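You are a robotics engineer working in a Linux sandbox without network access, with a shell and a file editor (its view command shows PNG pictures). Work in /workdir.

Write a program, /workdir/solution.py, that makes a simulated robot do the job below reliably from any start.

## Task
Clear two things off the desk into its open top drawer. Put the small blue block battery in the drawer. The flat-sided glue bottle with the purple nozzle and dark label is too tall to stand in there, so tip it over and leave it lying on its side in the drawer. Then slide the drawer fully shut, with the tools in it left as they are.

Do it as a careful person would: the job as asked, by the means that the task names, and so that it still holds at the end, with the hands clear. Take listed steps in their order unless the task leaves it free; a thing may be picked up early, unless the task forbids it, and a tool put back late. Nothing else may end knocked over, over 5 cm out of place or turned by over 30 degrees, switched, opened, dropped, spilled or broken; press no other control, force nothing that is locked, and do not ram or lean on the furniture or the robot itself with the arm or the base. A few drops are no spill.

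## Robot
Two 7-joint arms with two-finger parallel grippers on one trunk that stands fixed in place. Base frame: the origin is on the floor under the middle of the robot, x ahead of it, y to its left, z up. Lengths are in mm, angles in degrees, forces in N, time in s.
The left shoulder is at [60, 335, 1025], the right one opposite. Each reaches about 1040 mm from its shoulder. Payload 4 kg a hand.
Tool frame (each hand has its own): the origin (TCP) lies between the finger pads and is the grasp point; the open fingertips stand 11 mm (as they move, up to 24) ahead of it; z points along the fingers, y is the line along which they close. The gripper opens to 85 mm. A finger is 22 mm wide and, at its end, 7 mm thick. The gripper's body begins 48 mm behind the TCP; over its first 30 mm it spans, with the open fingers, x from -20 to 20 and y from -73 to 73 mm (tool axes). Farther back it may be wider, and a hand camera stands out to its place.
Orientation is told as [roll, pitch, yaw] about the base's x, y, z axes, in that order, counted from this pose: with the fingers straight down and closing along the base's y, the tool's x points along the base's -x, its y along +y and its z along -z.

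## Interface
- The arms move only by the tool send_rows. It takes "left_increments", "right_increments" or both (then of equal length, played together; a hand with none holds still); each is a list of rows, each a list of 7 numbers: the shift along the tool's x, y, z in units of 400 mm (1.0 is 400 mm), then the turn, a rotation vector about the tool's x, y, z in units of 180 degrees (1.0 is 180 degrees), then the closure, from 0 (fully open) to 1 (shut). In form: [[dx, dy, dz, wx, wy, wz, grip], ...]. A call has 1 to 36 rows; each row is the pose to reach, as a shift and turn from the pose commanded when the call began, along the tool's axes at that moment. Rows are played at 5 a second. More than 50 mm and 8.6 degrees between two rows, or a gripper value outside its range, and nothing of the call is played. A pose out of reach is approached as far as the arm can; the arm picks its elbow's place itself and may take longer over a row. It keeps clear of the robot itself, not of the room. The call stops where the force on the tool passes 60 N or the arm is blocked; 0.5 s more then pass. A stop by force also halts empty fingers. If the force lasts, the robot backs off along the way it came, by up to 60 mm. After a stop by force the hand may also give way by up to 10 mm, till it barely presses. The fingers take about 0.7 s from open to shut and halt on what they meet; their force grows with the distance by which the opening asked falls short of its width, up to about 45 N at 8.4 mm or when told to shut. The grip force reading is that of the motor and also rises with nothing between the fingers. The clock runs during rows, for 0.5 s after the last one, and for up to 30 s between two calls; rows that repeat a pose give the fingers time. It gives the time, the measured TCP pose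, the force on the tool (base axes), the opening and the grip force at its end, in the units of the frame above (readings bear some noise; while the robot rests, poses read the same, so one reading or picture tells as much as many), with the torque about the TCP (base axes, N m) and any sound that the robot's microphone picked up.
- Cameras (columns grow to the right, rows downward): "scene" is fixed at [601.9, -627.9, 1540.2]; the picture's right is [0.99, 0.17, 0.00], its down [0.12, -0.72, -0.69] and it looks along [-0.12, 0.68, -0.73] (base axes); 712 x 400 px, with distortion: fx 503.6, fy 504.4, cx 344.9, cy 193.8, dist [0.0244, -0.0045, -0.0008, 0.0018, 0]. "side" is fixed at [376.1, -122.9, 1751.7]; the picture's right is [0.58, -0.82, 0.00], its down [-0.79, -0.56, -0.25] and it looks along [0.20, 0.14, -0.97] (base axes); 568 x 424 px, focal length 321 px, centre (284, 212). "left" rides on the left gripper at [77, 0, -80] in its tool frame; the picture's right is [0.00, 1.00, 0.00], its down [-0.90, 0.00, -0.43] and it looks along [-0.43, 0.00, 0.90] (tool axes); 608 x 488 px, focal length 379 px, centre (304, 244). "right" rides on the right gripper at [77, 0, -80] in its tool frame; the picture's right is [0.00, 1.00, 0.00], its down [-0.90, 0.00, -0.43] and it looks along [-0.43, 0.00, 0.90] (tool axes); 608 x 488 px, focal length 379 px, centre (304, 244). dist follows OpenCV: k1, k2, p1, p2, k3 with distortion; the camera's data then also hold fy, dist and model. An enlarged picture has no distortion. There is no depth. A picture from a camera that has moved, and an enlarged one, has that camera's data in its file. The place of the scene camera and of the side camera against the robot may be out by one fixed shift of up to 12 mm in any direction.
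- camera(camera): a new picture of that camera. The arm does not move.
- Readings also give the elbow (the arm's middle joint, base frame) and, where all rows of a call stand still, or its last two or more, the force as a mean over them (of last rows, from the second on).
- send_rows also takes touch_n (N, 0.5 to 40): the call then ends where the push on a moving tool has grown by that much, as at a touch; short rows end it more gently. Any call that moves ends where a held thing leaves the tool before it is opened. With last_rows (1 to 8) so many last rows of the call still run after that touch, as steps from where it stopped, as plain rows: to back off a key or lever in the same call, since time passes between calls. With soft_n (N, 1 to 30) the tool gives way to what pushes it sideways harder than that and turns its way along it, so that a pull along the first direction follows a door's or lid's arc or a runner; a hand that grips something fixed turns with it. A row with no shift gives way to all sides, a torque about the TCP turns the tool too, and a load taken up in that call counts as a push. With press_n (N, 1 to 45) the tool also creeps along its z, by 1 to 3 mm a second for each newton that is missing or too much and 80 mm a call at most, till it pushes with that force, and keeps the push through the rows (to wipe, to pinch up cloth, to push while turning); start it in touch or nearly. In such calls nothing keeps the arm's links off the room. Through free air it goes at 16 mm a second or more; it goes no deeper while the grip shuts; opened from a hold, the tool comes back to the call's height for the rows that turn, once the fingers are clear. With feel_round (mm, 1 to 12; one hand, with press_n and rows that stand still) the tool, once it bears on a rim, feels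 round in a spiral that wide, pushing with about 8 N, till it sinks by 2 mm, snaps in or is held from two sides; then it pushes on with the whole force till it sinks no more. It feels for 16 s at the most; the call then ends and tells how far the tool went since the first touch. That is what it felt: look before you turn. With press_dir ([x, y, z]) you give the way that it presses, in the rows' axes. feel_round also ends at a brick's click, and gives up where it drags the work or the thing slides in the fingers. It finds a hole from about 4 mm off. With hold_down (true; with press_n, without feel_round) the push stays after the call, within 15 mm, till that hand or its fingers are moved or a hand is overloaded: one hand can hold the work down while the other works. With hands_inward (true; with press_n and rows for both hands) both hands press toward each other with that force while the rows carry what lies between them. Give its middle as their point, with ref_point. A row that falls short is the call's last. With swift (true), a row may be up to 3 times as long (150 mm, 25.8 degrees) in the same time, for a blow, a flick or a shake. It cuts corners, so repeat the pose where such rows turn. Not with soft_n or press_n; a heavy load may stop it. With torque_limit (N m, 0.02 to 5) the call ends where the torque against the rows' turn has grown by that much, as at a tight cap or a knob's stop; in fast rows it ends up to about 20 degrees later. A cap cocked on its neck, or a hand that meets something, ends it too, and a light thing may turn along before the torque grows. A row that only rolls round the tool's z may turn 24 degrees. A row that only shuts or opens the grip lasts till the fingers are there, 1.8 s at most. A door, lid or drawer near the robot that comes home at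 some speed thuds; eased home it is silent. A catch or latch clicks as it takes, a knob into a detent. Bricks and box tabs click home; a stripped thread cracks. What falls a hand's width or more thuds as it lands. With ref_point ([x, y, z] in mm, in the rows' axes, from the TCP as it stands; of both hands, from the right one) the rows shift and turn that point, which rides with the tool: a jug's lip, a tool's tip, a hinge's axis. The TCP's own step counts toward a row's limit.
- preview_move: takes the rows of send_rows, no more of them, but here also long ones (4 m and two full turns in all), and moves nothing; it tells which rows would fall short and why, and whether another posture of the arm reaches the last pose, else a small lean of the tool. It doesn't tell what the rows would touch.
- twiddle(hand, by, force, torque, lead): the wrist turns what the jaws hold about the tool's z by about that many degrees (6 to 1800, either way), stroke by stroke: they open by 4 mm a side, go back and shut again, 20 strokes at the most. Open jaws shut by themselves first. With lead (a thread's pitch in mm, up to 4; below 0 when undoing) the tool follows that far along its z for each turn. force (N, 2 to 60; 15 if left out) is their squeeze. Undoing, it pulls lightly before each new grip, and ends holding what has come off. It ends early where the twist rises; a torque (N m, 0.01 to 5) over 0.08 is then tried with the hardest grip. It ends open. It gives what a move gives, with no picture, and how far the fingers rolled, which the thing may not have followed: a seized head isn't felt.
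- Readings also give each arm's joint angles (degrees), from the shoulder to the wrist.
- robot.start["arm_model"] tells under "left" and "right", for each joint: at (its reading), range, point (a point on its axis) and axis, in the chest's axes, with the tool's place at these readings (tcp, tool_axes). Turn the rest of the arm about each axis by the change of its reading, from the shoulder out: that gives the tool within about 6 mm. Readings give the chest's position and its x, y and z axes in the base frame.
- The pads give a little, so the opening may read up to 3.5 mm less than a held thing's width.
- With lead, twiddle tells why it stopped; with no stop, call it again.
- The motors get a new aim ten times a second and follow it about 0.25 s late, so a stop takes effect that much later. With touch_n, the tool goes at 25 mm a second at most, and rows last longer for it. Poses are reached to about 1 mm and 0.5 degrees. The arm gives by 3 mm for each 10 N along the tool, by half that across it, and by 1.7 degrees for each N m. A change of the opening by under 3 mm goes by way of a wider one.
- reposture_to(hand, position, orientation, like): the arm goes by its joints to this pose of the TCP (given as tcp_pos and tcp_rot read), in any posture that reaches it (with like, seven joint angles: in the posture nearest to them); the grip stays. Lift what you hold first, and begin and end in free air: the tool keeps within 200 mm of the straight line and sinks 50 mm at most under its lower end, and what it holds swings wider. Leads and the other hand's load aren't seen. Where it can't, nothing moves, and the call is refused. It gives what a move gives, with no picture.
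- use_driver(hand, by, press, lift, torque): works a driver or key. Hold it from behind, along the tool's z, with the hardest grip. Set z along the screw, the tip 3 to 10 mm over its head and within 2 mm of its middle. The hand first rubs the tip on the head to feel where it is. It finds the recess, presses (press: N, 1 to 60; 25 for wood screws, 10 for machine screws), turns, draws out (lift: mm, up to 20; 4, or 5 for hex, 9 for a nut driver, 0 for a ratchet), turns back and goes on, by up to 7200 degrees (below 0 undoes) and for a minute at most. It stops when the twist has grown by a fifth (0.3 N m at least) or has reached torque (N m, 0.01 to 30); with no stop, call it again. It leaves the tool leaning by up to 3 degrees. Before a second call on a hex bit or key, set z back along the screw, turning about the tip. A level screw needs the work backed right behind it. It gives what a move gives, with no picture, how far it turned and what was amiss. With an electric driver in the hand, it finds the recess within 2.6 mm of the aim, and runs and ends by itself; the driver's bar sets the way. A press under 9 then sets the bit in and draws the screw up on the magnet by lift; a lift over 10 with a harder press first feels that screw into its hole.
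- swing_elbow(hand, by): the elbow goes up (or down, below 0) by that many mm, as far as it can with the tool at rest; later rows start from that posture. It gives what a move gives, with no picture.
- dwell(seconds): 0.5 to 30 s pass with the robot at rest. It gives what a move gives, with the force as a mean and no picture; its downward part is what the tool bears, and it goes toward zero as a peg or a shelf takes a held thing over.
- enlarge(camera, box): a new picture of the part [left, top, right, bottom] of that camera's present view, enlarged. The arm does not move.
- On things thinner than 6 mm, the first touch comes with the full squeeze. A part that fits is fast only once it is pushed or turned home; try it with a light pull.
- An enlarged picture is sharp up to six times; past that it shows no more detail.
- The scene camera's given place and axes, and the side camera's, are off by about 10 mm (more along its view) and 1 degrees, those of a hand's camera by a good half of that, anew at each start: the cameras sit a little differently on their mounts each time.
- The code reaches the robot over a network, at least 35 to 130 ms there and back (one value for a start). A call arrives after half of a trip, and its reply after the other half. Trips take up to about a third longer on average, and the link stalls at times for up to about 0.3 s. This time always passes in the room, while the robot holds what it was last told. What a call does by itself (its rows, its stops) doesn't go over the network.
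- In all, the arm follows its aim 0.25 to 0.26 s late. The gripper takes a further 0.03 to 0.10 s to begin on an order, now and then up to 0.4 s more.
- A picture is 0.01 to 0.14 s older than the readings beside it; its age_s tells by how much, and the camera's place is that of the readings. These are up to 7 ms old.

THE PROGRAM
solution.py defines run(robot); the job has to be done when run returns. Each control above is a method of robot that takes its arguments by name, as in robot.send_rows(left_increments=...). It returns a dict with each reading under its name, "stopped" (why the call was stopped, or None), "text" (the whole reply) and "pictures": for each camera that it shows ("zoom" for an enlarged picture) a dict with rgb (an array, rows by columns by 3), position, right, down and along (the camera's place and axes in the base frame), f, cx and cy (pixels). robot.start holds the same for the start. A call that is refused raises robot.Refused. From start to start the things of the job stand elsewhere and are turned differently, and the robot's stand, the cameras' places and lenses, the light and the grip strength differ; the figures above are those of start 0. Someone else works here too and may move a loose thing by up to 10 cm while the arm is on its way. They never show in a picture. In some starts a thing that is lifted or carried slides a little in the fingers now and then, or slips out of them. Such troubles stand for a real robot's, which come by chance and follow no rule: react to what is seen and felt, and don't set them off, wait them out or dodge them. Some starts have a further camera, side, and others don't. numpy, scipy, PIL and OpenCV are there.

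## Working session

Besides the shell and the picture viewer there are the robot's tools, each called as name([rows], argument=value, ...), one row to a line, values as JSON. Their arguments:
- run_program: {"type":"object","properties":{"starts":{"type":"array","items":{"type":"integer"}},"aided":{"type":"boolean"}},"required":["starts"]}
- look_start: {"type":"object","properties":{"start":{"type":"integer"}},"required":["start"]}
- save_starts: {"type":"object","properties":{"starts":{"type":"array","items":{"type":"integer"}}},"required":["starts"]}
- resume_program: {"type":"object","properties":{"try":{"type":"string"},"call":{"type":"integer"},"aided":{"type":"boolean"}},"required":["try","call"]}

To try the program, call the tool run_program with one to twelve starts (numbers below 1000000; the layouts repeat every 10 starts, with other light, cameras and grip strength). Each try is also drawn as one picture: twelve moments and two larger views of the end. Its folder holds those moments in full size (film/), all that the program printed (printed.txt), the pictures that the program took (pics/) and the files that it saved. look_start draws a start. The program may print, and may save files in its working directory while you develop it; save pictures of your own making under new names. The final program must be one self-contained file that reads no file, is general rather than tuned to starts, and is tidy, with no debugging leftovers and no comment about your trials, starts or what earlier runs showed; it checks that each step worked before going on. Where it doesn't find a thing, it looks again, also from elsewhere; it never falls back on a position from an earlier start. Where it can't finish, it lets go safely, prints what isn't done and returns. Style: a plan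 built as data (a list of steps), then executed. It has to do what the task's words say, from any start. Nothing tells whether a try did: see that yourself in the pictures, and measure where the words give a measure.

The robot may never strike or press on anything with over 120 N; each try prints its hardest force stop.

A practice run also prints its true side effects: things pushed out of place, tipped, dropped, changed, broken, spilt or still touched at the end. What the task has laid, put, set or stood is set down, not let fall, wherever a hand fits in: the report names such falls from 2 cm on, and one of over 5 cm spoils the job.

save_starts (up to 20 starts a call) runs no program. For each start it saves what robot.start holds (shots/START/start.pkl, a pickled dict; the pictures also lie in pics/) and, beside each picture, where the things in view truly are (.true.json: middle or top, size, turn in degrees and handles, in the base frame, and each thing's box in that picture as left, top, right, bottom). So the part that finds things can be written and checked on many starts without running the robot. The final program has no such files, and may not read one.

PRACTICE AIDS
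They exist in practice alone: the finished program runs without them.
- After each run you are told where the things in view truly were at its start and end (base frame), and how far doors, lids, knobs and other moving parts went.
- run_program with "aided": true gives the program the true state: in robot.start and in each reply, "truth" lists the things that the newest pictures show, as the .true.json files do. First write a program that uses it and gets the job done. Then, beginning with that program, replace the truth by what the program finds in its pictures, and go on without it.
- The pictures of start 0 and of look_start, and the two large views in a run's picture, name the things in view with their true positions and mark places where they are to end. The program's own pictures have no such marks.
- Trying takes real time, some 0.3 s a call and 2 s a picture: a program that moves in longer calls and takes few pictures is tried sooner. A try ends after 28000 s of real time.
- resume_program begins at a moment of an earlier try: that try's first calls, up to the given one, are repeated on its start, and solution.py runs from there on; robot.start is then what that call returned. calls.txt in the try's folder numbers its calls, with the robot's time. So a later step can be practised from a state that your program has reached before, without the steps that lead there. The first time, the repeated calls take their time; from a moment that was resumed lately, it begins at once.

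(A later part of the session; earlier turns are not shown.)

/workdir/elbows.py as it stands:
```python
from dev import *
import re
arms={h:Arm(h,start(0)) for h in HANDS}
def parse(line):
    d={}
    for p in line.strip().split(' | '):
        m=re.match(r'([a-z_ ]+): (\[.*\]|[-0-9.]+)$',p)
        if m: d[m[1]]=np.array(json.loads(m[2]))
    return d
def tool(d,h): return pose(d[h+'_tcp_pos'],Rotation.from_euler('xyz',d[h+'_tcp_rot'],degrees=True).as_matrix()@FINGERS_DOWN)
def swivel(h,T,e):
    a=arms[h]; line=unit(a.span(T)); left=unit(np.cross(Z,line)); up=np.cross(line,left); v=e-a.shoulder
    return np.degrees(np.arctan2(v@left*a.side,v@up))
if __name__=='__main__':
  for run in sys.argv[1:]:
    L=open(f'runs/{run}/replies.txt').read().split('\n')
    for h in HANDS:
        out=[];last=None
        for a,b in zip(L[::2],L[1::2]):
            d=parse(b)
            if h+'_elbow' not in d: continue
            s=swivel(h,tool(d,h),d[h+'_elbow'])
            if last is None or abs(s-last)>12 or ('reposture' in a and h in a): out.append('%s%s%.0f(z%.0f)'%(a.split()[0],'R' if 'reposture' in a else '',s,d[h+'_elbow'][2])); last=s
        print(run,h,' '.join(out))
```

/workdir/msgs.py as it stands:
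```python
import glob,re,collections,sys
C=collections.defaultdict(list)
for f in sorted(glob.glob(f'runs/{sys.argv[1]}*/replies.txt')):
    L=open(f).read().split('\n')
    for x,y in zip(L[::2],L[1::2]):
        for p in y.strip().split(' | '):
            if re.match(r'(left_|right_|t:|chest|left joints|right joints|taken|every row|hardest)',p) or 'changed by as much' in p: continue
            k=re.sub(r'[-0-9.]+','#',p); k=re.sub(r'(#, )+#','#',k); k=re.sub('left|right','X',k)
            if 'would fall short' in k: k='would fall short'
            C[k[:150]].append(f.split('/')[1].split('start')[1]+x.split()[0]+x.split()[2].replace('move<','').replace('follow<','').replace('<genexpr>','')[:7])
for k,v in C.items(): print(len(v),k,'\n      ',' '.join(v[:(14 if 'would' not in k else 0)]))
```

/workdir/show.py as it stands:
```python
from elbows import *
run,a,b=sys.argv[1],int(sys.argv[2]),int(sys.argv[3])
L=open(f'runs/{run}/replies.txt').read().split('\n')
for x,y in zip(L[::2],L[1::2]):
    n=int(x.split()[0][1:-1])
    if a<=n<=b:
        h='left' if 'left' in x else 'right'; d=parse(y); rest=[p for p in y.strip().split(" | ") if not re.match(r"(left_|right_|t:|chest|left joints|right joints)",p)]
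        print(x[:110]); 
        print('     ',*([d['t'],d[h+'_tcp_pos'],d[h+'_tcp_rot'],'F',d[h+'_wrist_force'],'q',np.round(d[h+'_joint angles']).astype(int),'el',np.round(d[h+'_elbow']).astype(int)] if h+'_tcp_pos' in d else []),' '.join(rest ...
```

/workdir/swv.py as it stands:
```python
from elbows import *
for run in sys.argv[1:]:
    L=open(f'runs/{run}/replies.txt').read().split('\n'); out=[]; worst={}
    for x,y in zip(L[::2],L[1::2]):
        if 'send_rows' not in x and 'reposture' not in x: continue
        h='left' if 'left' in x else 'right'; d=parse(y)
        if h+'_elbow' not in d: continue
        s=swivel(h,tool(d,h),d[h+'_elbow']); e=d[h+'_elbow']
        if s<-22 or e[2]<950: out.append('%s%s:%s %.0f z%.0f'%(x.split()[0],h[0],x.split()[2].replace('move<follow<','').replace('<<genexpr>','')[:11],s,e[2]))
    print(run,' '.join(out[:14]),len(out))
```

```bash
cd /workdir && cat src/80_job.py; cat dev_tail.py dev_faults.py
```

```text
# --------------------------------------------------------------------------------------- job

SURE = 0.33                                # the certainty from which a thing counts as found
WORKING_OPENING = FULL_TRAVEL - 8
SQUEEZE = 12.0                             # how much narrower than a thing the fingers are asked to be


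class Job:
    """The steps of the plan, and the moves and looks that they are made of."""

    def __init__(self, robot):
        self.driver = Driver(robot)
        self.arms = self.driver.arms
        self.battery, self.bottle = block_battery(), glue_bottle()
        self.room = Room([self.battery, self.bottle])
        self.errors = dict.fromkeys(HANDS)
        self.views = [View(picture, camera if camera in HANDS else None)
                      for camera, picture in robot.start["pictures"].items()]
        self.drawer_views = []

    # Moving an empty hand

    def over(self, hand, frame, height=HIGH, spare=40):
        return self.arms[hand].drawn_in(at_height(frame, max(frame[2, 3], DESK_HEIGHT + height)), spare)

    def way_up(self, hand):
        """The roomiest way from where the hand is to above everything on the desk."""
        start = self.driver.tool(hand)
        if start[2, 3] > DESK_HEIGHT + HIGH - 5:
            return []
        steps = [start, backed(start, 50), backed(start, APPROACH), raised(start, 90)]
        if self.room.desk is not None:
            steps.append(pose(-100 * self.room.desk[:3, 0]) @ start)
        obstacles, balls = self.room.obstacles(), hand_balls(self.driver.asked_gap[hand])

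        def tightness(way):
            poses = densified([start, *way], 10)
            if self.arms[hand].slack(poses[-1]) < 0:
                return np.inf
            return round(np.sum(1 / (1 + clearance(obstacles, poses, balls).clip(0, 35)) - 1 / 36), 2)

        return min(([step, self.over(hand, step)] for step in steps), key=tightness)

    def travel(self, hand, path):
        """Bring the hand to the path's first pose, which is high up, if it can then follow the rest.

        Before it goes on down, the arm takes a posture with the elbow up and the joints far from their ends.
        """
        driver = self.driver
        way = self.way_up(hand)
        if way:
            driver.follow(hand, way, 150)
        if len(path) > 1 or not driver.can_follow(hand, path):
            driver.move(hand, [self.over(hand, driver.tool(hand), HIGH + 70, 110)])
            high = self.over(hand, path[0], HIGH + 70, 110)
            if not any(driver.reposture(hand, high, like) and driver.can_follow(hand, path)
                       for _, like in self.arms[hand].postures([high, *path])[:3]):
                return False
        driver.follow(hand, path[:1])
        return True

    def park(self, hand):
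        """Draw the arm back to its own side, elbow and all."""
        driver, arm = self.driver, self.arms[hand]
        spot = pose((380, 480 * arm.side, 1100)) @ yawed(50 * arm.side) @ pose(rotation=FINGERS_DOWN)
        if apart(driver.tool(hand), spot)[0] > 20 and not self.travel(hand, [spot]):
            raise Setback(f"the {hand} arm can't be drawn back")
        if driver.elbow_is_inward(hand):
            driver.reposture(hand, spot, arm.joints(spot, SWIVELS[1])[0])

    def make_way_for(self, hand):
        self.park(HANDS[1 - HANDS.index(hand)])

    # Looking

    def snap(self, hand):
        view = View(self.driver.picture(hand), hand, self.driver.gap(hand))
        view.correct(self.errors[hand])
        return view

    def look(self, target, count, hand=None, tilts=(5, 20, 35)):
        """Views of the target from different sides, by the given hand or else the handier one."""
        driver, views = self.driver, []
        options = viewpoints(target, (380, 460, 540, 620), tilts)
        options = options[np.abs(options[:, 2, 3] - DESK_HEIGHT - HIGH - 60) < 60]
        options = options[clearance(self.room.obstacles(), options, hand_balls(OPEN)) >= FAR]
        usable = {h: options[self.arms[h].slack(options) > 50] for h in HANDS}
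        hand = hand or max(HANDS, key=lambda h: len(usable[h]) / (300 + apart(driver.tool(h), pose(target))[0]))
        options = usable[hand]
        sights = (options @ CAMERA_MOUNT)[:, :3, 3] - target
        costs = 0.5 * np.linalg.norm(sights, axis=1)
        self.make_way_for(hand)
        for _ in range(min(count + 3, len(options))):
            shift, spin = apart(driver.tool(hand), options)
            order = np.argsort(costs + shift + 3 * spin)[:40]
            direct = (k for k in order if self.arms[hand].postures([driver.tool(hand), options[k]])[0][0] > 5)
            chosen = next(direct, order[0])
            if self.travel(hand, [options[chosen]]):
                if driver.asked_gap[hand] < OPEN - 5:
                    driver.set_gap(hand, OPEN)
                views.append(self.snap(hand))
            if len(views) == count:
                break
            angles = np.degrees(np.arccos(np.clip(unit(sights) @ unit(sights[chosen]), -1, 1)))
            costs += 25 * np.maximum(0, 35 - angles)
        return views

    def find(self, thing):
        """Look for the thing where it was last, and then all over the desk and the drawer."""
        room = self.room
        surfaces = room.desk_top, room.drawer_floor
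        places = [*carried(room.desk, np.array([(120, 300, 30), (120, -20, 30), (150, 560, 30)])),
                  *carried(room.drawer, np.array([(150, 0, DRAWER_FLOOR)]))]
        if thing.pose is not None:
            last = thing.pose[:3, 3]
            places = [last] + sorted(places, key=lambda place: np.linalg.norm(place - last))
        for place in places:
            views = self.look(place, 2)
            found, sure = locate(thing, views, surfaces)
            if sure > 0.15 and (sure < SURE + 0.1 or np.linalg.norm(found[:3, 3] - place) > 150):
                views += self.look(found[:3, 3], 2)
                found, sure = locate(thing, views, surfaces)
            if sure > SURE:
                thing.pose, thing.located = found, True
                return
        raise Setback(f"the {thing.name} is nowhere to be seen")

    def find_all(self):
        for thing in self.room.things:
            if not thing.located:
                self.find(thing)

    def confirm(self, thing, view):
        """Check that the thing is still where it was, as far as the view shows that place."""
        _, seen, whole = thing.outline.evidence(thing.pose[None], view, 1.5)[:, 0]
        if seen < 0.3 * whole or not self.room.in_sight(thing, view.eye):
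            return
        expected = thing.pose
        found, fit = thing.outline.fitted(expected, [view], (3, 3, 0, 0, 0, 4))
        colour = colour_share(thing, found, [view])
        sure = fit * (1 if colour is None else colour) * 2 ** thing.false_alarms
        if sure < 0.42 or apart(expected, found)[0] > 8 + 4 * thing.false_alarms:
            thing.located = False
            self.find(thing)
            thing.false_alarms += int(apart(expected, thing.pose)[0] < 4)
            raise Setback(f"the {thing.name} seemed to have been moved")

    # Handling a thing

    def take(self, thing, transfers):
        """Grip the thing for the first of the transfers that the arm can do, and return that one."""
        driver, views = self.driver, []
        for transfer in itertools.islice(transfers, 5):
            hand, tool = transfer.hand, twisted(thing.pose, transfer.twist) @ transfer.grasp
            hover = backed(tool, APPROACH)
            self.make_way_for(hand)
            if self.travel(hand, [self.over(hand, hover), hover, tool, *transfer.onward_path()]):
                break
        else:
            return None
        driver.set_gap(hand, opened(transfer.width, SPARE_TO_TAKE))
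        for station in (None, hover, backed(tool, 50)):
            if station is not None:
                driver.follow(hand, [station], 120)
            views.append(self.snap(hand))
            for other in self.room.things:
                if other is thing or not self.room.is_inside_drawer(other):
                    self.confirm(other, views[-1])
        thing.pose, _ = thing.outline.fitted(thing.pose, views, (2.5, 2.5, 0, 0, 0, 3), rounds=9)
        thing.located = False
        tool = twisted(thing.pose, transfer.twist) @ transfer.grasp
        driver.follow(hand, [backed(tool, 25), tool], 60, touch_n=5)
        if abs(driver.set_gap(hand, transfer.width - SQUEEZE) - transfer.width) > 5:
            driver.set_gap(hand, opened(transfer.width, SPARE_TO_TAKE))
            raise Setback(f"the fingers missed the {thing.name}")
        return transfer

    def has_slid(self, thing, transfer):
        """See how the thing sits in the fingers now, and whether that matters for the transfer."""
        tool = self.driver.tool(transfer.hand)
        thing.pose = expected = tool @ inverse(transfer.grasp)
        if thing.tinted:
            thing.pose = held_pose(thing, self.snap(transfer.hand), tool, transfer.grasp)
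        return np.greater(apart(expected, thing.pose), (6, 5)).any()

    def reroute(self, thing, transfer, goal):
        """Change the transfer to suit how and where the thing is held now, if a way is found."""
        hand = transfer.hand
        grasp = inverse(thing.pose) @ self.driver.tool(hand)
        options = Planner(self.room, self.arms, thing, held=True).deliveries(hand, grasp, transfer.width, goal)
        for option in itertools.islice(options, 4):
            if self.driver.can_follow(hand, option.onward_path()):
                transfer.grasp, transfer.goal, transfer.route = option.grasp, option.goal, option.route
                return True
        return False

    def carry(self, thing, transfer, reroutes=4):
        """Bring the held thing to just over its goal, on a new way whenever it has slid."""
        legs = [(transfer.route[:1], 80, {}), (transfer.route[1:], 130, {})]
        if transfer.route[-1][2, 3] > transfer.end[2, 3] + HOVER + 10:
            legs.append(([raised(transfer.end, HOVER)], 50, {"touch_n": 5}))
        for path, speed, guard in legs:
            if path:
                self.driver.follow(transfer.hand, path, speed, **guard)
                if self.has_slid(thing, transfer) and reroutes and self.reroute(thing, transfer, transfer.goal):
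                    return self.carry(thing, transfer, reroutes - 1)

    def lower(self, thing, transfer):
        """Go down till the thing rests; a touch above the goal is felt for again, more firmly."""
        driver, hand = self.driver, transfer.hand
        for force in (3, 5, 7):
            touched = driver.move(hand, [raised(transfer.end, -15)], 12, touch_n=force)
            height = driver.tool(hand)[2, 3] - transfer.end[2, 3]
            if not touched or height < 6 or not driver.is_holding(hand):
                break
        if not touched or height > thing.unseen_slide + 6:
            raise Setback(f"the {thing.name} doesn't come to rest where it should")

    def deliver(self, thing, transfer):
        """Set the held thing down at its goal, or else where it came from, and leave it."""
        driver, hand = self.driver, transfer.hand
        for fallback in (transfer.goal, thing.pose, None):
            try:
                self.carry(thing, transfer)
                self.lower(thing, transfer)
                break
            except Setback as setback:
                print(f"carrying the {thing.name}: {setback}")
            if not driver.is_holding(hand):
                break
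            self.has_slid(thing, transfer)
            if fallback is None or not self.reroute(thing, transfer, fallback):
                floor = self.room.drawer_floor.level
                driver.move(hand, [at_height(driver.tool(hand), floor)], 25, touch_n=4)
                break
        thing.fell = not driver.is_holding(hand)
        thing.pose = driver.tool(hand) @ inverse(transfer.grasp)
        driver.set_gap(hand, opened(transfer.width, SPARE_TO_LEAVE))
        if apart(driver.tool(hand), transfer.end)[0] < 20:
            driver.follow(hand, [backed(driver.tool(hand), APPROACH)], 80)
        else:
            driver.follow(hand, self.way_up(hand) or [driver.tool(hand)], 80)
        below = self.room.surface_under(thing.pose)
        thing.pose = raised(thing.pose, below.level - lowest(thing.pose, thing.surface))

    def slide(self, opening):
        """One stroke that moves the drawer toward the opening.  Returns whether it met a stop."""
        room, driver = self.room, self.driver
        away = STANDOFF * (X if opening > 0 else -X)
        for hand, contact, reached in itertools.islice(strokes(room, self.arms, opening), 6):
            entry = room.drawer @ pose(away) @ contact
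            hover = backed(entry, STROKE_APPROACH)
            self.make_way_for(hand)
            if self.travel(hand, [self.over(hand, hover), hover, entry, room.drawer_at(reached) @ contact]):
                break
        else:
            raise Setback("no hand can get at the drawer")
        driver.set_gap(hand, 0.0)
        driver.follow(hand, [hover], 150)
        driver.follow(hand, [entry], 100, touch_n=8)
        legs = [(room.opening, 20, 20), (reached, 80, 20)]
        if reached < 1:
            legs[1:] = [(min(20, room.opening), 80, 20), (min(5, room.opening), 10, 10), (-10, 3, 10)]
        stopped = any(driver.move(hand, [room.drawer_at(aim) @ contact], speed, touch_n=force)
                      for aim, speed, force in legs)
        tool = driver.tool(hand)
        room.drawer = room.drawer_at(PANEL_SHUT + contact[0, 3] - (inverse(room.desk) @ tool)[0, 3])
        leaving = pose(room.desk[:3, :3] @ away) @ tool
        driver.follow(hand, [leaving], 50)
        driver.follow(hand, [backed(leaving, STROKE_APPROACH)], 150)
        return stopped

    # The steps of the plan

    def survey(self):
        """Find the furniture and the two things; the hand cameras are calibrated on the way."""
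        room = self.room
        room.desk = None
        desk, drawer, _ = find_desk(self.views, rough=True)
        on_desk, in_drawer = (desk @ (130, 320, 30, 1))[:3], (drawer @ (130, 0, -100, 1))[:3]
        fresh = self.look(in_drawer, 3, "right") + self.look(in_drawer, 2, "left") + self.look(on_desk, 3, "left")
        self.views = [view for view in self.views if view.hand] + fresh
        self.errors, doubts = mounting_errors(self.views)
        for view in self.views:
            view.correct(self.errors[view.hand])
        desk, drawer, quality = find_desk(self.views, rough=False)
        if max(doubts.values()) > 1.0 or quality < 0.45:
            raise Setback("the pictures don't show the drawer well enough")
        room.desk, room.drawer = desk, drawer
        for thing in room.things:
            thing.pose, sure = locate(thing, fresh, [room.desk_top])
            thing.located = sure > SURE + 0.15
        self.find_all()
        room.desk_clutter = clutter(fresh, room.desk_top, room.thing_solids())

    def widen(self):
        """Draw the drawer out to give the hand room beside the desk's edge, and map its floor."""
        room, outline = self.room, drawer_outline()
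        if room.opening < WORKING_OPENING - 15:
            self.drawer_views = []
            self.slide(WORKING_OPENING)
        self.drawer_views += self.look((room.drawer @ (190, 0, DRAWER_FLOOR, 1))[:3], 4, tilts=(5, 20))
        guesses = room.drawer_at(np.arange(60, FULL_TRAVEL + 10, 2))
        guess = guesses[outline.score(guesses, self.drawer_views, 2).argmax()]
        room.drawer, quality = outline.fitted(guess, self.drawer_views, (2, 0, 0, 0, 0, 0), room.desk[:3, :3])
        if quality < 0.35 or room.opening < WORKING_OPENING - 15:
            raise Setback("the drawer hasn't come out far enough")
        solids = desk_solids(room.desk)[:1] + drawer_solids(room.drawer)
        room.drawer_clutter = clutter(self.drawer_views, room.drawer_floor, solids)
        if not len(drawer_spots(room, self.bottle)[0]):
            raise Setback("no bare place for the bottle is to be seen in the drawer")

    def stow(self, thing):
        """Bring the thing into the drawer, by way of handier places on the desk if need be."""
        room = self.room
        for _ in range(5):
            self.find_all()
            inside = room.is_inside_drawer(thing)
            if inside and not thing.fell:
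                return
            planner = Planner(room, self.arms, thing)
            options = [(thing, planner.into_drawer() if inside else planner.transfers())]
            if not inside:
                options += [(other, Planner(room, self.arms, other).aside()) for other in room.things_after(thing)]
                options += [(thing, Planner(room, self.arms, thing, twist=by).aside()) for by in (15, -15)]
            for moved, transfers in options:
                transfer = self.take(moved, transfers)
                if transfer:
                    self.deliver(moved, transfer)
                    break
            else:
                if inside:
                    return
                thing.located = False
                raise Setback(f"no hand can take the {thing.name} where it is")
        raise Setback(f"the {thing.name} is still not in the drawer")

    def shut(self):
        """Push the drawer in, stroke by stroke, till it is felt to be home."""
        self.room.forget_contents()
        stopped = any(self.slide(0.0) for _ in range(4))
        if not stopped or abs(self.room.opening) > 5:
            raise Setback(f"the drawer is {self.room.opening:.0f} mm from shut")

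    def withdraw(self):
        for hand in HANDS:
            self.park(hand)


def succeeds(title, action, arguments, tries):
    for _ in range(tries):
        try:
            action(*arguments)
            return True
        except Setback as setback:
            print(f"{title}: {setback}")
    return False


def run(robot):
    job = Job(robot)
    plan = [("find the drawer and the two things", job.survey, (), 3),
            ("draw the drawer out and map its floor", job.widen, (), 3),
            ("put the battery in the drawer", job.stow, (job.battery,), 6),
            ("lay the glue bottle in the drawer", job.stow, (job.bottle,), 6),
            ("slide the drawer shut", job.shut, (), 3),
            ("take the hands clear", job.withdraw, (), 2)]
    for number, step in enumerate(plan):
        if not succeeds(*step):
            succeeds(*plan[-1])
            print("Not done:", "; ".join(title for title, *_ in plan[number:-1] or plan[-1:]))
            return
    print("Done.")


np.set_printoptions(precision=1, suppress=True, linewidth=200)
import pickle as _pk, sys as _sys, builtins as _b, time as _time
_rec = []
_state = {'n': 0}
def note(*a):
    with open('log.txt', 'a') as f: _b.print('[%d]' % _state['n'], *a, file=f)
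def print(*a):
    _b.print('[%d]' % _state['n'], str(a[0])[:170], *a[1:]); note('PRINT', *a)
_call0 = Driver._call
def _call1(self, control, **k):
    try:
        r = _call0(self, control, **k)
    except Setback as e:
        note('REFUSED', control, e); raise
    _state['n'] += 1
    f = _sys._getframe(1); names = []
    while f and len(names) < 5:
        if f.f_code.co_name != '_w': names.append(f.f_code.co_name)
        f = f.f_back
    with open('replies.txt', 'a') as o: _b.print('[%d]' % _state['n'], control, '<'.join(names), {a: (b if 'incre' not in a else len(b)) for a, b in k.items()}, '\n   ', r.get('text', '').replace('\n', ' | '), file=o)
    return r
Driver._call = _call1
def _snap2(self, hand):
    pic = self.driver.picture(hand)
    view = View(pic, hand, self.driver.gap(hand)); view.correct(self.errors[hand])
    f = _sys._getframe(1); hold = None
    if f.f_code.co_name == 'has_slid': hold = f.f_locals['thing'].name, f.f_locals['transfer'].grasp
    _rec.append(dict(pic=dict(pic), hand=hand, gap=self.driver.gap(hand), tag=f.f_code.co_name, tool=self.driver.tool(hand), t=self.driver.readings['t'], n=_state['n'],
                     poses=[t.pose for t in self.room.things], hold=hold, desk=self.room.desk, drawer=self.room.drawer))
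    _state['job'] = self
    return view
Job.snap = _snap2
def _after(owner, name, fn):
    f0 = owner[name] if isinstance(owner, dict) else getattr(owner, name)
    def _w(*a, **k):
        r = f0(*a, **k)
        try: fn(r, *a, **k)
        except Exception as e: note('hook error', name, repr(e))
        return r
    if isinstance(owner, dict): owner[name] = _w
    else: setattr(owner, name, _w)
_G = globals()
def _p(P): return None if P is None else (np.round(P[:3, 3], 1), np.round(P[:3, 2], 2) * 10)
_after(_G, 'mounting_errors', lambda r, v: note('doubts', np.round(list(r[1].values()), 2) * 10))
_after(_G, 'find_desk', lambda r, v, rough: note('desk', rough, r[0][:3, 3], r[1][:3, 3], 'q %.2f' % r[2]))
_after(_G, 'locate', lambda r, t, v, s: note('locate', t.name, len(v), '%.2f' % r[1], *(_p(r[0]) or ()), t.pose is not None and r[0] is not None and np.round(apart(t.pose, r[0]), 1)))
def _conf(r, j, t, v):
    _, seen, whole = t.outline.evidence(t.pose[None], v, 1.5)[:, 0]
    found, fit = t.outline.fitted(t.pose, [v], (3, 3, 0, 0, 0, 4))
    note('  confirm', t.name, 'seen %.2f' % (seen / whole), 'sight', j.room.in_sight(t, v.eye), 'fit %.2f' % fit, 'colour', colour_share(t, found, [v]), np.round(apart(t.pose, found), 1))
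_after(Job, 'confirm', _conf)
def _tr(j, t): return '%s w%.0f grasp %s %s cam %.1f goal %s %s lift %.0f' % (t.hand, t.width, np.round(t.grasp[:3, 3]), np.round(t.grasp[:3, 2], 1), t.grasp[2, 0], np.round((inverse(j.room.desk) @ t.goal)[:3, 3]), np.round((inverse(j.room.desk) @ t.goal)[:3, 2], 1), t.route[0][2, 3] - 750)
_after(Job, 'take', lambda r, j, t, ts: note('took', t.name, r and (_tr(j, r), j.driver.gap(r.hand), j.driver.readings[r.hand + '_finger_force'])))
_after(Job, 'has_slid', lambda r, j, t, tr: note('  slid', r, np.round(np.r_[difference(j.driver.tool(tr.hand) @ inverse(tr.grasp), t.pose)], 1), 'gap', j.driver.gap(tr.hand)))
_after(Job, 'reroute', lambda r, j, t, tr, g: note('reroute', r, _tr(j, tr), len(tr.route)))
_after(Job, 'lower', lambda r, j, t, tr: note('lowered', np.round(j.driver.tool(tr.hand)[:3, 3] - tr.end[:3, 3], 1)))
_after(Job, 'deliver', lambda r, j, t, tr: note('delivered', t.name, 'fell', t.fell, *_p(t.pose)))
_after(Job, 'slide', lambda r, j, o: note('slid drawer', r, '%.1f' % j.room.opening))
_after(Job, 'widen', lambda r, j: note('widened %.1f' % j.room.opening, 'best bottle room %.1f' % (100 / drawer_spots(j.room, j.bottle)[1].min())))
_after(Driver, 'reposture', lambda r, d, h, t, l: note('  reposture', h, r))
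_run = run
def run(robot):
    _state['n'] = 0; _rec.clear(); t0 = _time.process_time()
    try: _run(robot)
    finally:
        j = _state.get('job')
        note('cpu', round(_time.process_time() - t0), 't', j and j.driver.readings['t'])
        _pk.dump(dict(rec=_rec, errors=j and j.errors), open('rec.pkl', 'wb'))

# dev only: drop the held thing somewhere on its route, and displace the believed poses
_fault = {}
_follow0 = Driver.follow
def _follow1(self, hand, path, speed=220, **guard):
    f = _sys._getframe(1)
    if f.f_code.co_name == 'carry' and speed == 130:
        thing, tr = f.f_locals['thing'], f.f_locals['transfer']
        if thing.name in _fault['drop'] and tr.goal[2, 3] < 740:
            share = _fault['drop'].pop(thing.name)
            poses = densified([self.tool(hand), *path], 3, 2); k = int(share * (len(poses) - 1))
            _follow0(self, hand, list(poses[:k + 1][::-8][::-1]), speed)
            asked = self.asked_gap[hand]; self.set_gap(hand, tr.width + 8); self.set_gap(hand, asked)
            print('FAULT drop', thing.name, '%.2f' % share, (inverse(_state['job'].room.desk) @ self.tool(hand) @ inverse(tr.grasp))[:3, 3])
            raise Setback('dropped on purpose')
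    return _follow0(self, hand, path, speed, **guard)
Driver.follow = _follow1
def _shift(r, j):
    for t in j.room.things:
        if _fault['rng'].random() < MOVE_P:
            a, d = _fault['rng'].uniform(0, 6.3), _fault['rng'].uniform(10, 100)
            t.pose = pose((d * np.cos(a), d * np.sin(a), 0)) @ t.pose @ yawed(_fault['rng'].uniform(-20, 20)); note('FAULT shift', t.name, round(d))
_after(Job, 'widen', _shift)
MOVE_P = 0.5
_run1 = run
def run(robot):
    rng = _fault['rng'] = np.random.default_rng(int(robot.start['pictures']['scene']['rgb'].sum()))
    _fault['drop'] = {'battery': rng.uniform(0.45, 1.0), 'glue bottle': rng.uniform(0.55, 1.0)}
    _run1(robot)
```

```bash
cd /workdir && python msgs.py 013; python swv.py $(ls runs|grep ^013)
```

```text
9 would fall short 
       
10 heard: thud 
       21[138]set_gap 24[164]_follow 25[81]set_gap 26[131]set_gap 26[162]<slide< 27[83]set_gap 27[144]set_gap 28[85]set_gap 28[142]set_gap 29[70]set_gap
2 stopped in row # (X hand): the held thing X the tool; the commanded pose is now the measured one 
       24[164]_follow 25[181]_follow
103 stops so far: # 
       25[151]_follow 25[152]set_gap 25[154]deliver 25[155]set_gap 25[156]set_gap 25[157]_follow 25[159]_follow 25[160]set_gap 25[163]_follow 25[166]_follow 25[167]travel< 25[168]repostu 25[170]_follow 25[171]set_gap
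1 stopped in row # (X hand): the arm was blocked; the commanded pose is now the measured one 
       25[151]_follow
1 heard: thud, thud, thud 
       26[93]set_gap
1 X hand out of reach, approached as far as the arm can: row # (row #: joint # at its end (# is at the shoulder); short by # mm and # degrees) 
       26[98]_follow
013_start21 [23]l:_follow1<tr -23 z1340 [120]r:_follow1<tr -37 z1324 [147]r:_follow1<tr -23 z1401 [150]r:_follow1<tr -29 z1370 [152]r:move<travel -28 z1390 [214]r:_follow1<tr -37 z1374 [217]r:_follow1<tr -54 z1377 7
013_start22 [18]r:_follow1<tr -37 z1411 [170]l:_follow1<ca -44 z1175 [172]l:move<lower< -46 z1158 [173]l:set_gap<is_ -46 z1158 [174]l:set_gap<del -46 z1157 [175]l:_follow1<de -45 z1217 [176]l:_follow1<tr -52 z1290 [178]l:_follow1<tr -33 z1381 [179]l:set_gap<loo -33 z1381 [182]l:_follow1<tr -33 z1314 [245]r:_follow1<tr -28 z1413 [248]r:_follow1<tr -33 z1401 [251]r:_follow1<tr -33 z1332 [254]r:_follow1<tr -51 z1386 14
013_start24 [19]r:_follow1<tr -37 z1410 1
013_start25 [191]r:_follow1<tr -32 z1370 [193]r:move<travel -33 z1378 [207]r:_follow1<ca -71 z1047 [209]r:move<lower< -71 z1033 [210]r:set_gap<is_ -71 z1033 [211]r:set_gap<del -72 z1029 [212]r:_follow1<de -71 z1078 [213]r:_follow1<tr -68 z1211 [215]r:_follow1<tr -37 z1354 [216]r:set_gap<loo -37 z1354 10
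013_start26 [17]r:_follow1<tr -36 z1414 [142]l:_follow1<tr -30 z1300 [145]l:_follow1<tr -23 z1333 3
013_start27 [2]l:_follow1<tr -37 z1411 [12]r:_follow1<tr -23 z1331 [51]l:_follow1<tr -24 z1339 [54]l:_follow1<tr -24 z1383 [97]l:_follow1<tr -34 z1412 [100]l:_follow1<tr -41 z1340 [103]l:_follow1<tr -34 z1379 [106]l:_follow1<tr -31 z1399 [109]l:_follow1<tr -23 z1427 [112]l:move<travel -23 z1426 [216]l:move<slide< -29 z1140 [217]l:_follow1<sl -28 z1143 [218]l:_follow1<sl -25 z1190 13
013_start28 [141]r:_follow1<ca -35 z1213 [142]r:set_gap<_fo -35 z1215 [143]r:set_gap<_fo -35 z1215 [144]r:set_gap<is_ -35 z1215 [145]r:set_gap<is_ -35 z1215 [146]r:set_gap<del -35 z1215 [147]r:_follow1<de -38 z1298 [149]r:_follow1<tr -32 z1358 [150]r:set_gap<loo -32 z1358 [153]r:_follow1<tr -29 z1337 10
013_start29  0
```

```bash
cd /workdir && python show.py 013_start25 128 185; cat runs/013_start25/log.txt | cut -c1-220
```

```text
[128] send_rows set_gap<take<stow<succeeds<run {'left_increments': 3} 
      273.1 [ 695.6  297.8 1039.6] [  0.6  75.3 177.3] F [-0.1  0.3 -0.3] q [  3  27   0 126   2 -48  -1] el [ 253  324 1398] 
[129] camera picture<_snap2<take<stow<succeeds {'camera': 'left'} 
      taken
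[130] send_rows move<follow<_follow1<take<stow {'left_increments': 11} 
      276.3 [696.1 299.2 857.2] [  0.6  75.1 176.8] F [-0.3  0.4  0.6] q [  2  58   1 126   2 -78  -1] el [ 416  322 1255] 
[131] camera picture<_snap2<take<stow<succeeds {'camera': 'left'} 
      taken
[132] send_rows move<follow<_follow1<take<stow {'left_increments': 6} 
      278.5 [754.  295.5 842.1] [ -0.5  75.  176. ] F [-0.1 -0.3 -0.4] q [  3  60   1 114   1 -69  -1] el [ 424  316 1232] 
[133] camera picture<_snap2<take<stow<succeeds {'camera': 'left'} 
      taken
[134] send_rows move<follow<_follow1<take<stow {'left_increments': 8, 'touch_n': 5} 
      282.1 [800.2 291.5 829.5] [ -0.5  75.  176.5] F [-0.6  0.  -0.7] q [  3  63   1 105   0 -63  -1] el [ 434  310 1216] 
[135] send_rows set_gap<take<stow<succeeds<run {'left_increments': 3} 
      283.6 [801.2 291.6 829.6] [ -0.7  75.  176.4] F [ 0.  -0.9  0.8] q [  3  63   1 104   0 -62  -1] el [ 434  310 1216] 
[136] send_rows move<follow<_follow1<carry<deliver {'left_increments': 5} 
      285.1 [801.4 292.2 849. ] [  1.4  75.  177.8] F [ 0.4  0.  -2.7] q [  3  60   1 105   2 -61  -1] el [ 422  318 1234] 
[137] camera picture<_snap2<has_slid<carry<deliver {'camera': 'left'} 
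      taken
[138] send_rows move<follow<_follow1<carry<deliver {'left_increments': 13} 
      290.3 [809.5  36.8 857.5] [ -3.7  75.1 136.4] F [-0.2  2.6  8. ] q [  6  64  -8  87  38 -47 -10] el [ 434  293 1208] 
[139] send_rows set_gap<is_holding<deliver<stow<succeeds {'left_increments': 3} 
      291.5 [809.5  36.7 857.5] [ -3.7  75.1 136.4] F [0.  1.4 8.2] q [  6  64  -8  87  38 -47 -10] el [ 434  293 1208] 
[140] camera picture<_snap2<has_slid<deliver<stow {'camera': 'left'} 
      taken
[141] preview_move can_follow<reroute<deliver<stow<succeeds {'left_increments': 3} 
      every row is in reach
[142] send_rows move<follow<_follow1<carry<deliver {'left_increments': 4} 
      295.4 [808.6  35.4 857.3] [ -3.5  75.5 136.5] F [-0.2  1.4  5.4] q [  6  64  -8  87  38 -48 -10] el [ 438  295 1207] 
[143] camera picture<_snap2<has_slid<carry<deliver {'camera': 'left'} 
      taken
[144] preview_move can_follow<reroute<carry<deliver<stow {'left_increments': 3} 
      every row is in reach
[145] send_rows move<follow<_follow1<carry<carry {'left_increments': 4} 
      299.3 [815.8  27.  857.6] [ -2.3  75.4 137.7] F [-0.9  1.   5.3] q [  7  65  -9  85  38 -46 -11] el [ 437  290 1207] 
[146] camera picture<_snap2<has_slid<carry<carry {'camera': 'left'} 
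      taken
[147] send_rows move<follow<_follow1<carry<carry {'left_increments': 6, 'touch_n': 5} 
      302.6 [816.1  26.3 857.8] [ -2.1  75.5 137.7] F [ 0.8 -0.2  0.2] q [  7  65  -9  85  38 -46 -11] el [ 442  293 1206] stopped in row 3 (left hand): the force on the tool changed by as much as was asked; the commanded pose now lies on the row's line, as far along as the tool got
[148] send_rows set_gap<is_holding<deliver<stow<succeeds {'left_increments': 3} 
      303.7 [816.1  26.7 857.9] [ -1.7  75.6 138.2] F [ 0.3 -1.1  0.7] q [  7  65  -9  85  38 -46 -11] el [ 442  293 1206] 
[149] camera picture<_snap2<has_slid<deliver<stow {'camera': 'left'} 
      taken
[150] preview_move can_follow<reroute<deliver<stow<succeeds {'left_increments': 6} 
      every row is in reach
[151] send_rows move<follow<_follow1<carry<deliver {'left_increments': 7} 
      308.6 [824.5  21.3 857.1] [ -9.4  77.5 130.7] F [-1.2 -0.1  2.6] q [  7  67  -9  83  36 -48  -8] el [ 442  288 1188] stops so far: 1 stopped in row 7 (left hand): the arm was blocked; the commanded pose is now the measured one
[152] send_rows set_gap<is_holding<deliver<stow<succeeds {'left_increments': 3} 
      309.8 [824.7  21.3 857.1] [ -9.7  77.6 130.4] F [-1.4  0.2  2.7] q [  7  67  -9  83  36 -48  -8] el [ 444  288 1190] stops so far: 1
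[153] camera picture<_snap2<has_slid<deliver<stow {'camera': 'left'} 
      taken
[154] send_rows move<deliver<stow<succeeds<run {'left_increments': 30, 'touch_n': 4} 
      313.0 [825.   21.6 857.1] [-10.3  77.7 129.8] F [-0.4  0.   2.4] q [  7  67  -9  83  36 -48  -8] el [ 444  288 1190] stops so far: 1 stopped in row 4 (left hand): the force on the tool changed by as much as was asked; the commanded pose now lies on the row's line, as far along as the tool got
[155] send_rows set_gap<is_holding<deliver<stow<succeeds {'left_increments': 3} 
      314.2 [825.   21.4 857.1] [-10.7  77.6 129.4] F [1.2 1.3 0.9] q [  7  67  -9  83  36 -48  -8] el [ 444  288 1190] stops so far: 1
[156] send_rows set_gap<deliver<stow<succeeds<run {'left_increments': 3} 
      315.5 [824.9  21.5 857.1] [-10.6  77.6 129.4] F [-1.2  0.6  0.5] q [  7  67  -9  83  36 -48  -8] el [ 444  288 1190] stops so far: 1
[157] send_rows move<follow<_follow1<deliver<stow {'left_increments': 20} 
      320.2 [ 742.1   90.  1038.5] [-10.7  77.6 129.3] F [-0.6  0.7  1.1] q [ -2  39 -12 104  45 -44 -18] el [ 327  347 1349] stops so far: 1
[158] preview_move can_follow<travel<look<find<find_all {'left_increments': 1} 
      every row is in reach
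[159] send_rows move<follow<_follow1<travel<look {'left_increments': 9} 
      323.6 [ 700.8   92.1 1060.1] [  0.2  40.4 150.3] F [-0.1  0.5  0.3] q [-18  42 -65  81  54  43 -26] el [ 319  425 1340] stops so far: 1
[160] send_rows set_gap<look<find<find_all<stow {'left_increments': 3} 
      325.2 [ 700.8   92.1 1060. ] [  0.2  40.4 150.3] F [-0.6 -0.5 -0.2] q [-18  42 -65  81  54  43 -26] el [ 319  425 1340] stops so far: 1
[161] camera picture<_snap2<look<find<find_all {'camera': 'left'} 
      taken
[162] preview_move can_follow<travel<look<find<find_all {'left_increments': 1} 
      every row is in reach
[163] send_rows move<follow<_follow1<travel<look {'left_increments': 10} 
      327.8 [ 660.1  -17.  1039.5] [-37.   16.7 107.7] F [-0.6  0.  -0.4] q [ 13  42 -52  75  73  62 -12] el [ 335  275 1340] stops so far: 1
[164] camera picture<_snap2<look<find<find_all {'camera': 'left'} 
      taken
[165] preview_move can_follow<travel<park<make_way_for<take {'left_increments': 2} 
      every row is in reach
[166] send_rows move<follow<_follow1<travel<park {'left_increments': 17} 
      339.6 [ 379.3  480.4 1097.5] [-0.1  0.1 50.2] F [ 0.6  0.  -0.1] q [ -78   44 -108   90   42  103  105] el [ 103  613 1332] stops so far: 1
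[167] send_rows move<travel<take<stow<succeeds {'right_increments': 4} 
      340.9 [ 377.3 -478.3 1109.9] [  0.1  -0.1 -49.7] F [-0.1 -0.4  0.3] q [-84  31 -96  88  31  95 120] el [  70 -543 1391] stops so far: 1
[168] reposture_to reposture<<genexpr><travel<take<stow {'hand': 'right', 'position': [734.5723072822093, -33.
      348.9 [ 734.7  -33.4 1110.2] [   0.9   81.9 -124.5] F [ 0.3 -1.2  0.3] q [   5   38    0   92 -112   54  134] el [ 318 -311 1355] stops so far: 1
[169] preview_move can_follow<<genexpr><travel<take<stow {'right_increments': 9} 
      every row is in reach
[170] send_rows move<follow<_follow1<travel<take {'right_increments': 5} 
      350.5 [ 734.4  -32.5 1040.1] [  -1.8   82.  -127.2] F [-0.5 -0.7 -0.3] q [   5   45    0   95 -118   58  145] el [ 356 -306 1324] stops so far: 1
[171] send_rows set_gap<take<stow<succeeds<run {'right_increments': 3} 
      351.7 [ 734.5  -32.6 1040.8] [  -1.6   82.  -127. ] F [ 0.1 -0.1  0.8] q [   5   45    0   95 -118   58  145] el [ 355 -309 1325] stops so far: 1
[172] camera picture<_snap2<take<stow<succeeds {'camera': 'right'} 
      taken
[173] send_rows move<follow<_follow1<take<stow {'right_increments': 13} 
      355.2 [734.7 -33.3 813.5] [   0.3   82.1 -125.4] F [ 0.4 -1.  -0.3] q [   6   72    1   90 -128   71  165] el [ 460 -293 1155] stops so far: 1
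[174] camera picture<_snap2<take<stow<succeeds {'camera': 'right'} 
      taken
[175] send_rows move<follow<_follow1<take<stow {'right_increments': 6} 
      357.4 [768.7  14.5 807.2] [   0.2   82.1 -125.5] F [0.1 0.4 0.5] q [  10   75    0   80 -130   65  161] el [ 462 -264 1137] stops so far: 1
[176] camera picture<_snap2<take<stow<succeeds {'camera': 'right'} 
      taken
[177] send_rows move<follow<_follow1<take<stow {'right_increments': 8, 'touch_n': 5} 
      360.9 [798.3  53.5 798.6] [   0.2   82.  -126.5] F [-0.1 -0.3 -0.1] q [  13   78   -1   71 -132   59  158] el [ 462 -242 1112] stops so far: 1
[178] send_rows set_gap<take<stow<succeeds<run {'right_increments': 3} 
      362.4 [798.1  53.5 798.8] [   0.4   82.  -126.2] F [-0.2  0.5  1. ] q [  13   78   -1   71 -132   59  158] el [ 462 -242 1112] stops so far: 1
[179] send_rows move<follow<_follow1<carry<deliver {'right_increments': 5} 
      364.0 [798.7  55.9 819.2] [  -0.6   81.8 -126.3] F [ 0.2 -0.1 -2.7] q [  13   76   -1   72 -130   58  156] el [ 458 -243 1128] stops so far: 1
[180] camera picture<_snap2<has_slid<carry<deliver {'camera': 'right'} 
      taken
[181] send_rows move<follow<_follow1<carry<deliver {'right_increments': 20} 
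      369.0 [717.3 -15.4 825.1] [ 23.4  38.1 -71.2] F [-0.4  1.8  0.4] q [ 20  60  21  70 -76  57 137] el [ 403 -209 1232] stops so far: 1 stopped in row 12 (right hand): the held thing left the tool; the commanded pose is now the measured one
[182] send_rows set_gap<is_holding<deliver<stow<succeeds {'right_increments': 3} 
      370.1 [717.4 -16.2 824.1] [ 23.4  38.2 -71.4] F [1.1 0.4 0.4] q [ 20  60  21  70 -76  57 137] el [ 403 -209 1232] stops so far: 1
[183] send_rows set_gap<is_holding<deliver<stow<succeeds {'right_increments': 3} 
      371.3 [717.4 -16.2 824.2] [ 23.4  38.2 -71.4] F [-0.4 -0.6 -0.2] q [ 20  60  21  70 -76  57 137] el [ 403 -209 1232] stops so far: 1
[184] send_rows set_gap<deliver<stow<succeeds<run {'right_increments': 3} 
      372.8 [717.4 -16.2 824.2] [ 23.4  38.2 -71.4] F [0.  0.3 0.9] q [ 20  60  21  70 -76  57 137] el [ 403 -209 1232] stops so far: 1
[185] send_rows move<follow<_follow1<deliver<stow {'right_increments': 19} 
      377.4 [ 695.3  -89.2 1040.5] [ 23.4  38.1 -71.6] F [-0.4  0.3 -0.7] q [ 17  42  28  66 -64  75 121] el [ 333 -252 1339] stops so far: 1
[0] desk True [ 636.9 -120.3  750. ] [ 385.9 -119.4  750. ] q 0.45
[28] doubts [2.4 3.6]
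[28] desk False [ 640.3 -120.4  751.1] [ 379.2 -120.1  751.1] q 0.68
[28] locate battery 8 0.62 [778.4 143.  773.6] [ 0.  0. 10.] False
[28] locate glue bottle 8 0.59 [813.6 291.3 811.1] [ 0.  0. 10.] False
[30]   reposture left True
[39] slid drawer False 369.9
[53] widened 369.4 best bottle room 20.0
[53] FAULT shift glue bottle 93
[55]   reposture left True
[59]   confirm battery seen 1.00 sight True fit 0.78 colour 1 [0.5 2.3]
[66] locate glue bottle 2 0.55 [813.6 291.4 811.1] [ 0.  0. 10.] [93.4  6.2]
[66] PRINT put the battery in the drawer: the glue bottle seemed to have been moved
[68]   reposture left True
[72]   confirm battery seen 1.00 sight True fit 0.79 colour 1 [0.2 3.2]
[72]   confirm glue bottle seen 1.00 sight True fit 0.63 colour 1 [0.3 0.4]
[74]   confirm battery seen 1.00 sight True fit 0.82 colour 1 [0.5 2.7]
[74]   confirm glue bottle seen 0.39 sight True fit 0.66 colour None [0.6 0.8]
[76]   confirm battery seen 1.00 sight True fit 0.83 colour 1 [0.4 2.6]
[76]   confirm glue bottle seen 0.21 sight True fit 0.60 colour None [0.3 1.6]
[78] took battery ('left w26 grasp [ 0. -3. 11.] [ 0.   0.3 -1. ] cam 0.3 goal [-223.  -42. -134.] [0. 0. 1.] lift 70', 26.4, 31.5)
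[79]   slid False [0. 0. 0. 0. 0. 0.] gap 26.4
[82] PRINT FAULT drop battery 0.67 [-75.6  34.8  58. ]
[82] PRINT carrying the battery: dropped on purpose
[86] delivered battery fell True [564.7 -85.5 617.7] [-0. -0. 10.]
[94] locate battery 2 0.57 [565.3 -84.5 617.6] [ 0.  0. 10.] [  1.1 178.8]
[96]   reposture right True
[100]   confirm battery seen 1.00 sight True fit 0.64 colour 1 [0.8 0.6]
[100]   confirm glue bottle seen 0.00 sight True fit 0.00 colour None [4.2 3.1]
[102]   confirm battery seen 1.00 sight True fit 0.75 colour 1 [2.4 0.6]
[102]   confirm glue bottle seen 0.00 sight True fit 0.00 colour None [4.2 3.1]
[104]   confirm battery seen 1.00 sight True fit 0.78 colour 1 [2.4 0.6]
[104]   confirm glue bottle seen 0.00 sight True fit 0.00 colour None [4.2 3.1]
[106] took battery ('right w18 grasp [-3.  0. 11.] [ 0.3  0.  -1. ] cam -0.3 goal [ -93.    8. -134.] [0. 0. 1.] lift 12', 17.6, 31.2)
[107]   slid False [0. 0. 0. 0. 0. 0.] gap 17.6
[108]   slid False [0. 0. 0. 0. 0. 0.] gap 17.6
[109]   slid False [0. 0. 0. 0. 0. 0.] gap 17.6
[110] lowered [ 0.   1.3 -0.1]
[113] delivered battery fell False [ 546.9 -111.2  617.7] [ 0. -0. 10.]
[121] locate battery 2 0.53 [ 547.7 -112.5  617.6] [ 0.  0. 10.] [1.5 4.6]
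[125]   reposture left True
[129]   confirm glue bottle seen 1.00 sight True fit 0.53 colour 1 [1.  1.3]
[131]   confirm glue bottle seen 1.00 sight True fit 0.66 colour 1 [2.  0.2]
[133]   confirm glue bottle seen 1.00 sight True fit 0.70 colour 1 [1.8 0.7]
[135] took glue bottle ('left w42 grasp [-12.   0.  18.] [ 1.   0.  -0.3] cam 1.0 goal [175. 150.  60.] [0. 0. 1.] lift 99', 41.2, 30.9)
[137]   slid False [ 0.5 -0.2 -1.5 -0.5  0.4  0. ] gap 41.2
[138] PRINT carrying the glue bottle: the left hand was stopped on its way: it fell short
[140]   slid False [-3.  -0.4  2.4 -1.3  0.9 -0. ] gap 39.9
[141] reroute True left w42 grasp [-9.  0. 16.] [ 1.   0.  -0.2] cam 1.0 goal [175. 150.  60.] [0. 0. 1.] lift 112 1
[143]   slid True [-11.2  -0.1  30.    0.3  -0.6   0. ] gap 39.9
[144] reroute True left w42 grasp [  2.   0. -14.] [ 1.   0.  -0.3] cam 1.0 goal [175. 150.  60.] [0. 0. 1.] lift 107 1
[146]   slid False [ 0.8 -0.1 -0.3  0.5 -0.3 -0. ] gap 39.9
[147] PRINT carrying the glue bottle: the left hand was stopped on its way: stopped in row 3 (left hand): the force on the tool changed by as much as was asked; the commanded pose now lies on the row's line, as far along
[149]   slid True [-3.3 -0.3 11.1  0.6 -0.5 -0. ] gap 39.9
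[150] reroute True left w42 grasp [  5.   0. -26.] [ 1.   0.  -0.3] cam 1.0 goal [171. 412.  60.] [0. 0. 1.] lift 56 10
[151] PRINT carrying the glue bottle: the left hand was stopped on its way: stopped in row 7 (left hand): the arm was blocked; the commanded pose is now the measured one
[153]   slid False [ 0.1  0.7  0.1 -1.5  0.3  0. ] gap 41.6
[157] delivered glue bottle fell False [819.3  25.  812.3] [-0.6  0.1 10. ]
[164] locate glue bottle 2 0.62 [800.2  58.5 811.1] [ 0.  0. 10.] [38.6  5.9]
[168]   reposture right True
[172]   confirm glue bottle seen 0.86 sight True fit 0.67 colour 1 [1.7 1.7]
[174]   confirm glue bottle seen 0.92 sight True fit 0.84 colour 1 [1.  1.5]
[176]   confirm glue bottle seen 0.87 sight True fit 0.86 colour 1 [1.4 0.8]
[178] took glue bottle ('right w66 grasp [  0.  -4. -11.] [ 0.   1.  -0.1] cam 1.0 goal [ -81.   82. -135.] [-0.7  0.7  0. ] lift 69', 65.2, 30.3)
[180]   slid False [0.1 0.1 2.1 0.  0.5 0. ] gap 65.2
[181] PRINT carrying the glue bottle: the right hand was stopped on its way: stopped in row 12 (right hand): the held thing left the tool; the commanded pose is now the measured one
[185] delivered glue bottle fell True [714.9  -5.8 809.4] [-2.8  6.5  7.1]
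[192] locate glue bottle 2 0.73 [780.5  79.5 772.1] [ 0.4 10.   0. ] [113.9  52.9]
[194]   reposture right True
[198]   confirm glue bottle seen 1.00 sight True fit 0.75 colour 1 [0.9 0.2]
[200]   confirm glue bottle seen 1.00 sight True fit 0.79 colour 0.606060606060606 [0.6 0.1]
[202]   confirm glue bottle seen 1.00 sight True fit 0.81 colour 0.606060606060606 [0.9 0.1]
[204] took glue bottle ('right w66 grasp [  0.  -3. -30.] [0.  0.5 0.9] cam 0.5 goal [125. 175.  21.] [ 1.  -0.2  0. ] lift 45', 65.2, 30.7)
[206]   slid False [ 0.1 -1.8 -1.1 -0.2  0.3  0. ] gap 65.2
[208]   slid False [ 0.2 -0.8  1.4  0.3  0.4  0. ] gap 65.2
[209] lowered [-0.3 -0.1 -0.5]
[212] delivered glue bottle fell False [765.5  54.3 772.3] [ 9.9 -1.7 -0.1]
[220] locate glue bottle 2 0.69 [765.9  53.7 772.1] [ 9.8 -1.8  0. ] [0.7 0.4]
[224]   reposture left True
[228]   confirm glue bottle seen 1.00 sight True fit 0.81 colour 0.8754208754208753 [1.3 0.2]
[230]   confirm glue bottle seen 1.00 sight True fit 0.84 colour 1 [1.5 0.1]
[232]   confirm glue bottle seen 1.00 sight True fit 0.84 colour 1 [1.1 0.1]
[234] took glue bottle ('left w66 grasp [ 0. -4.  7.] [0.  1.  0.3] cam 1.0 goal [ -73.   90. -135.] [ 0.5 -0.9  0. ] lift 46', 64.8, 29.7)
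[236]   slid False [ 0.   0.6  0.3  0.1 -0.3 -0. ] gap 64.8
[238]   slid False [ 0.1  0.6 -0.4  0.1 -0.8  0. ] gap 64.8
[240]   slid False [ 0.1  2.9 -1.3 -0.2 -0.6 -0. ] gap 64.8
[241] lowered [ 0.5 -0.2  2.2]
[244] delivered glue bottle fell False [567.3 -30.5 616.1] [ 5.  -8.7 -0. ]
[252] locate glue bottle 2 0.76 [568.  -30.1 616.1] [ 5.1 -8.6  0. ] [0.8 0.7]
[254]   reposture left True
[263] slid drawer False 76.4
[268]   reposture right True
[277] slid drawer False 59.3
[282]   reposture left True
[293] slid drawer True 0.2
[296] PRINT Done.
[296] cpu 150 t 631.9
```

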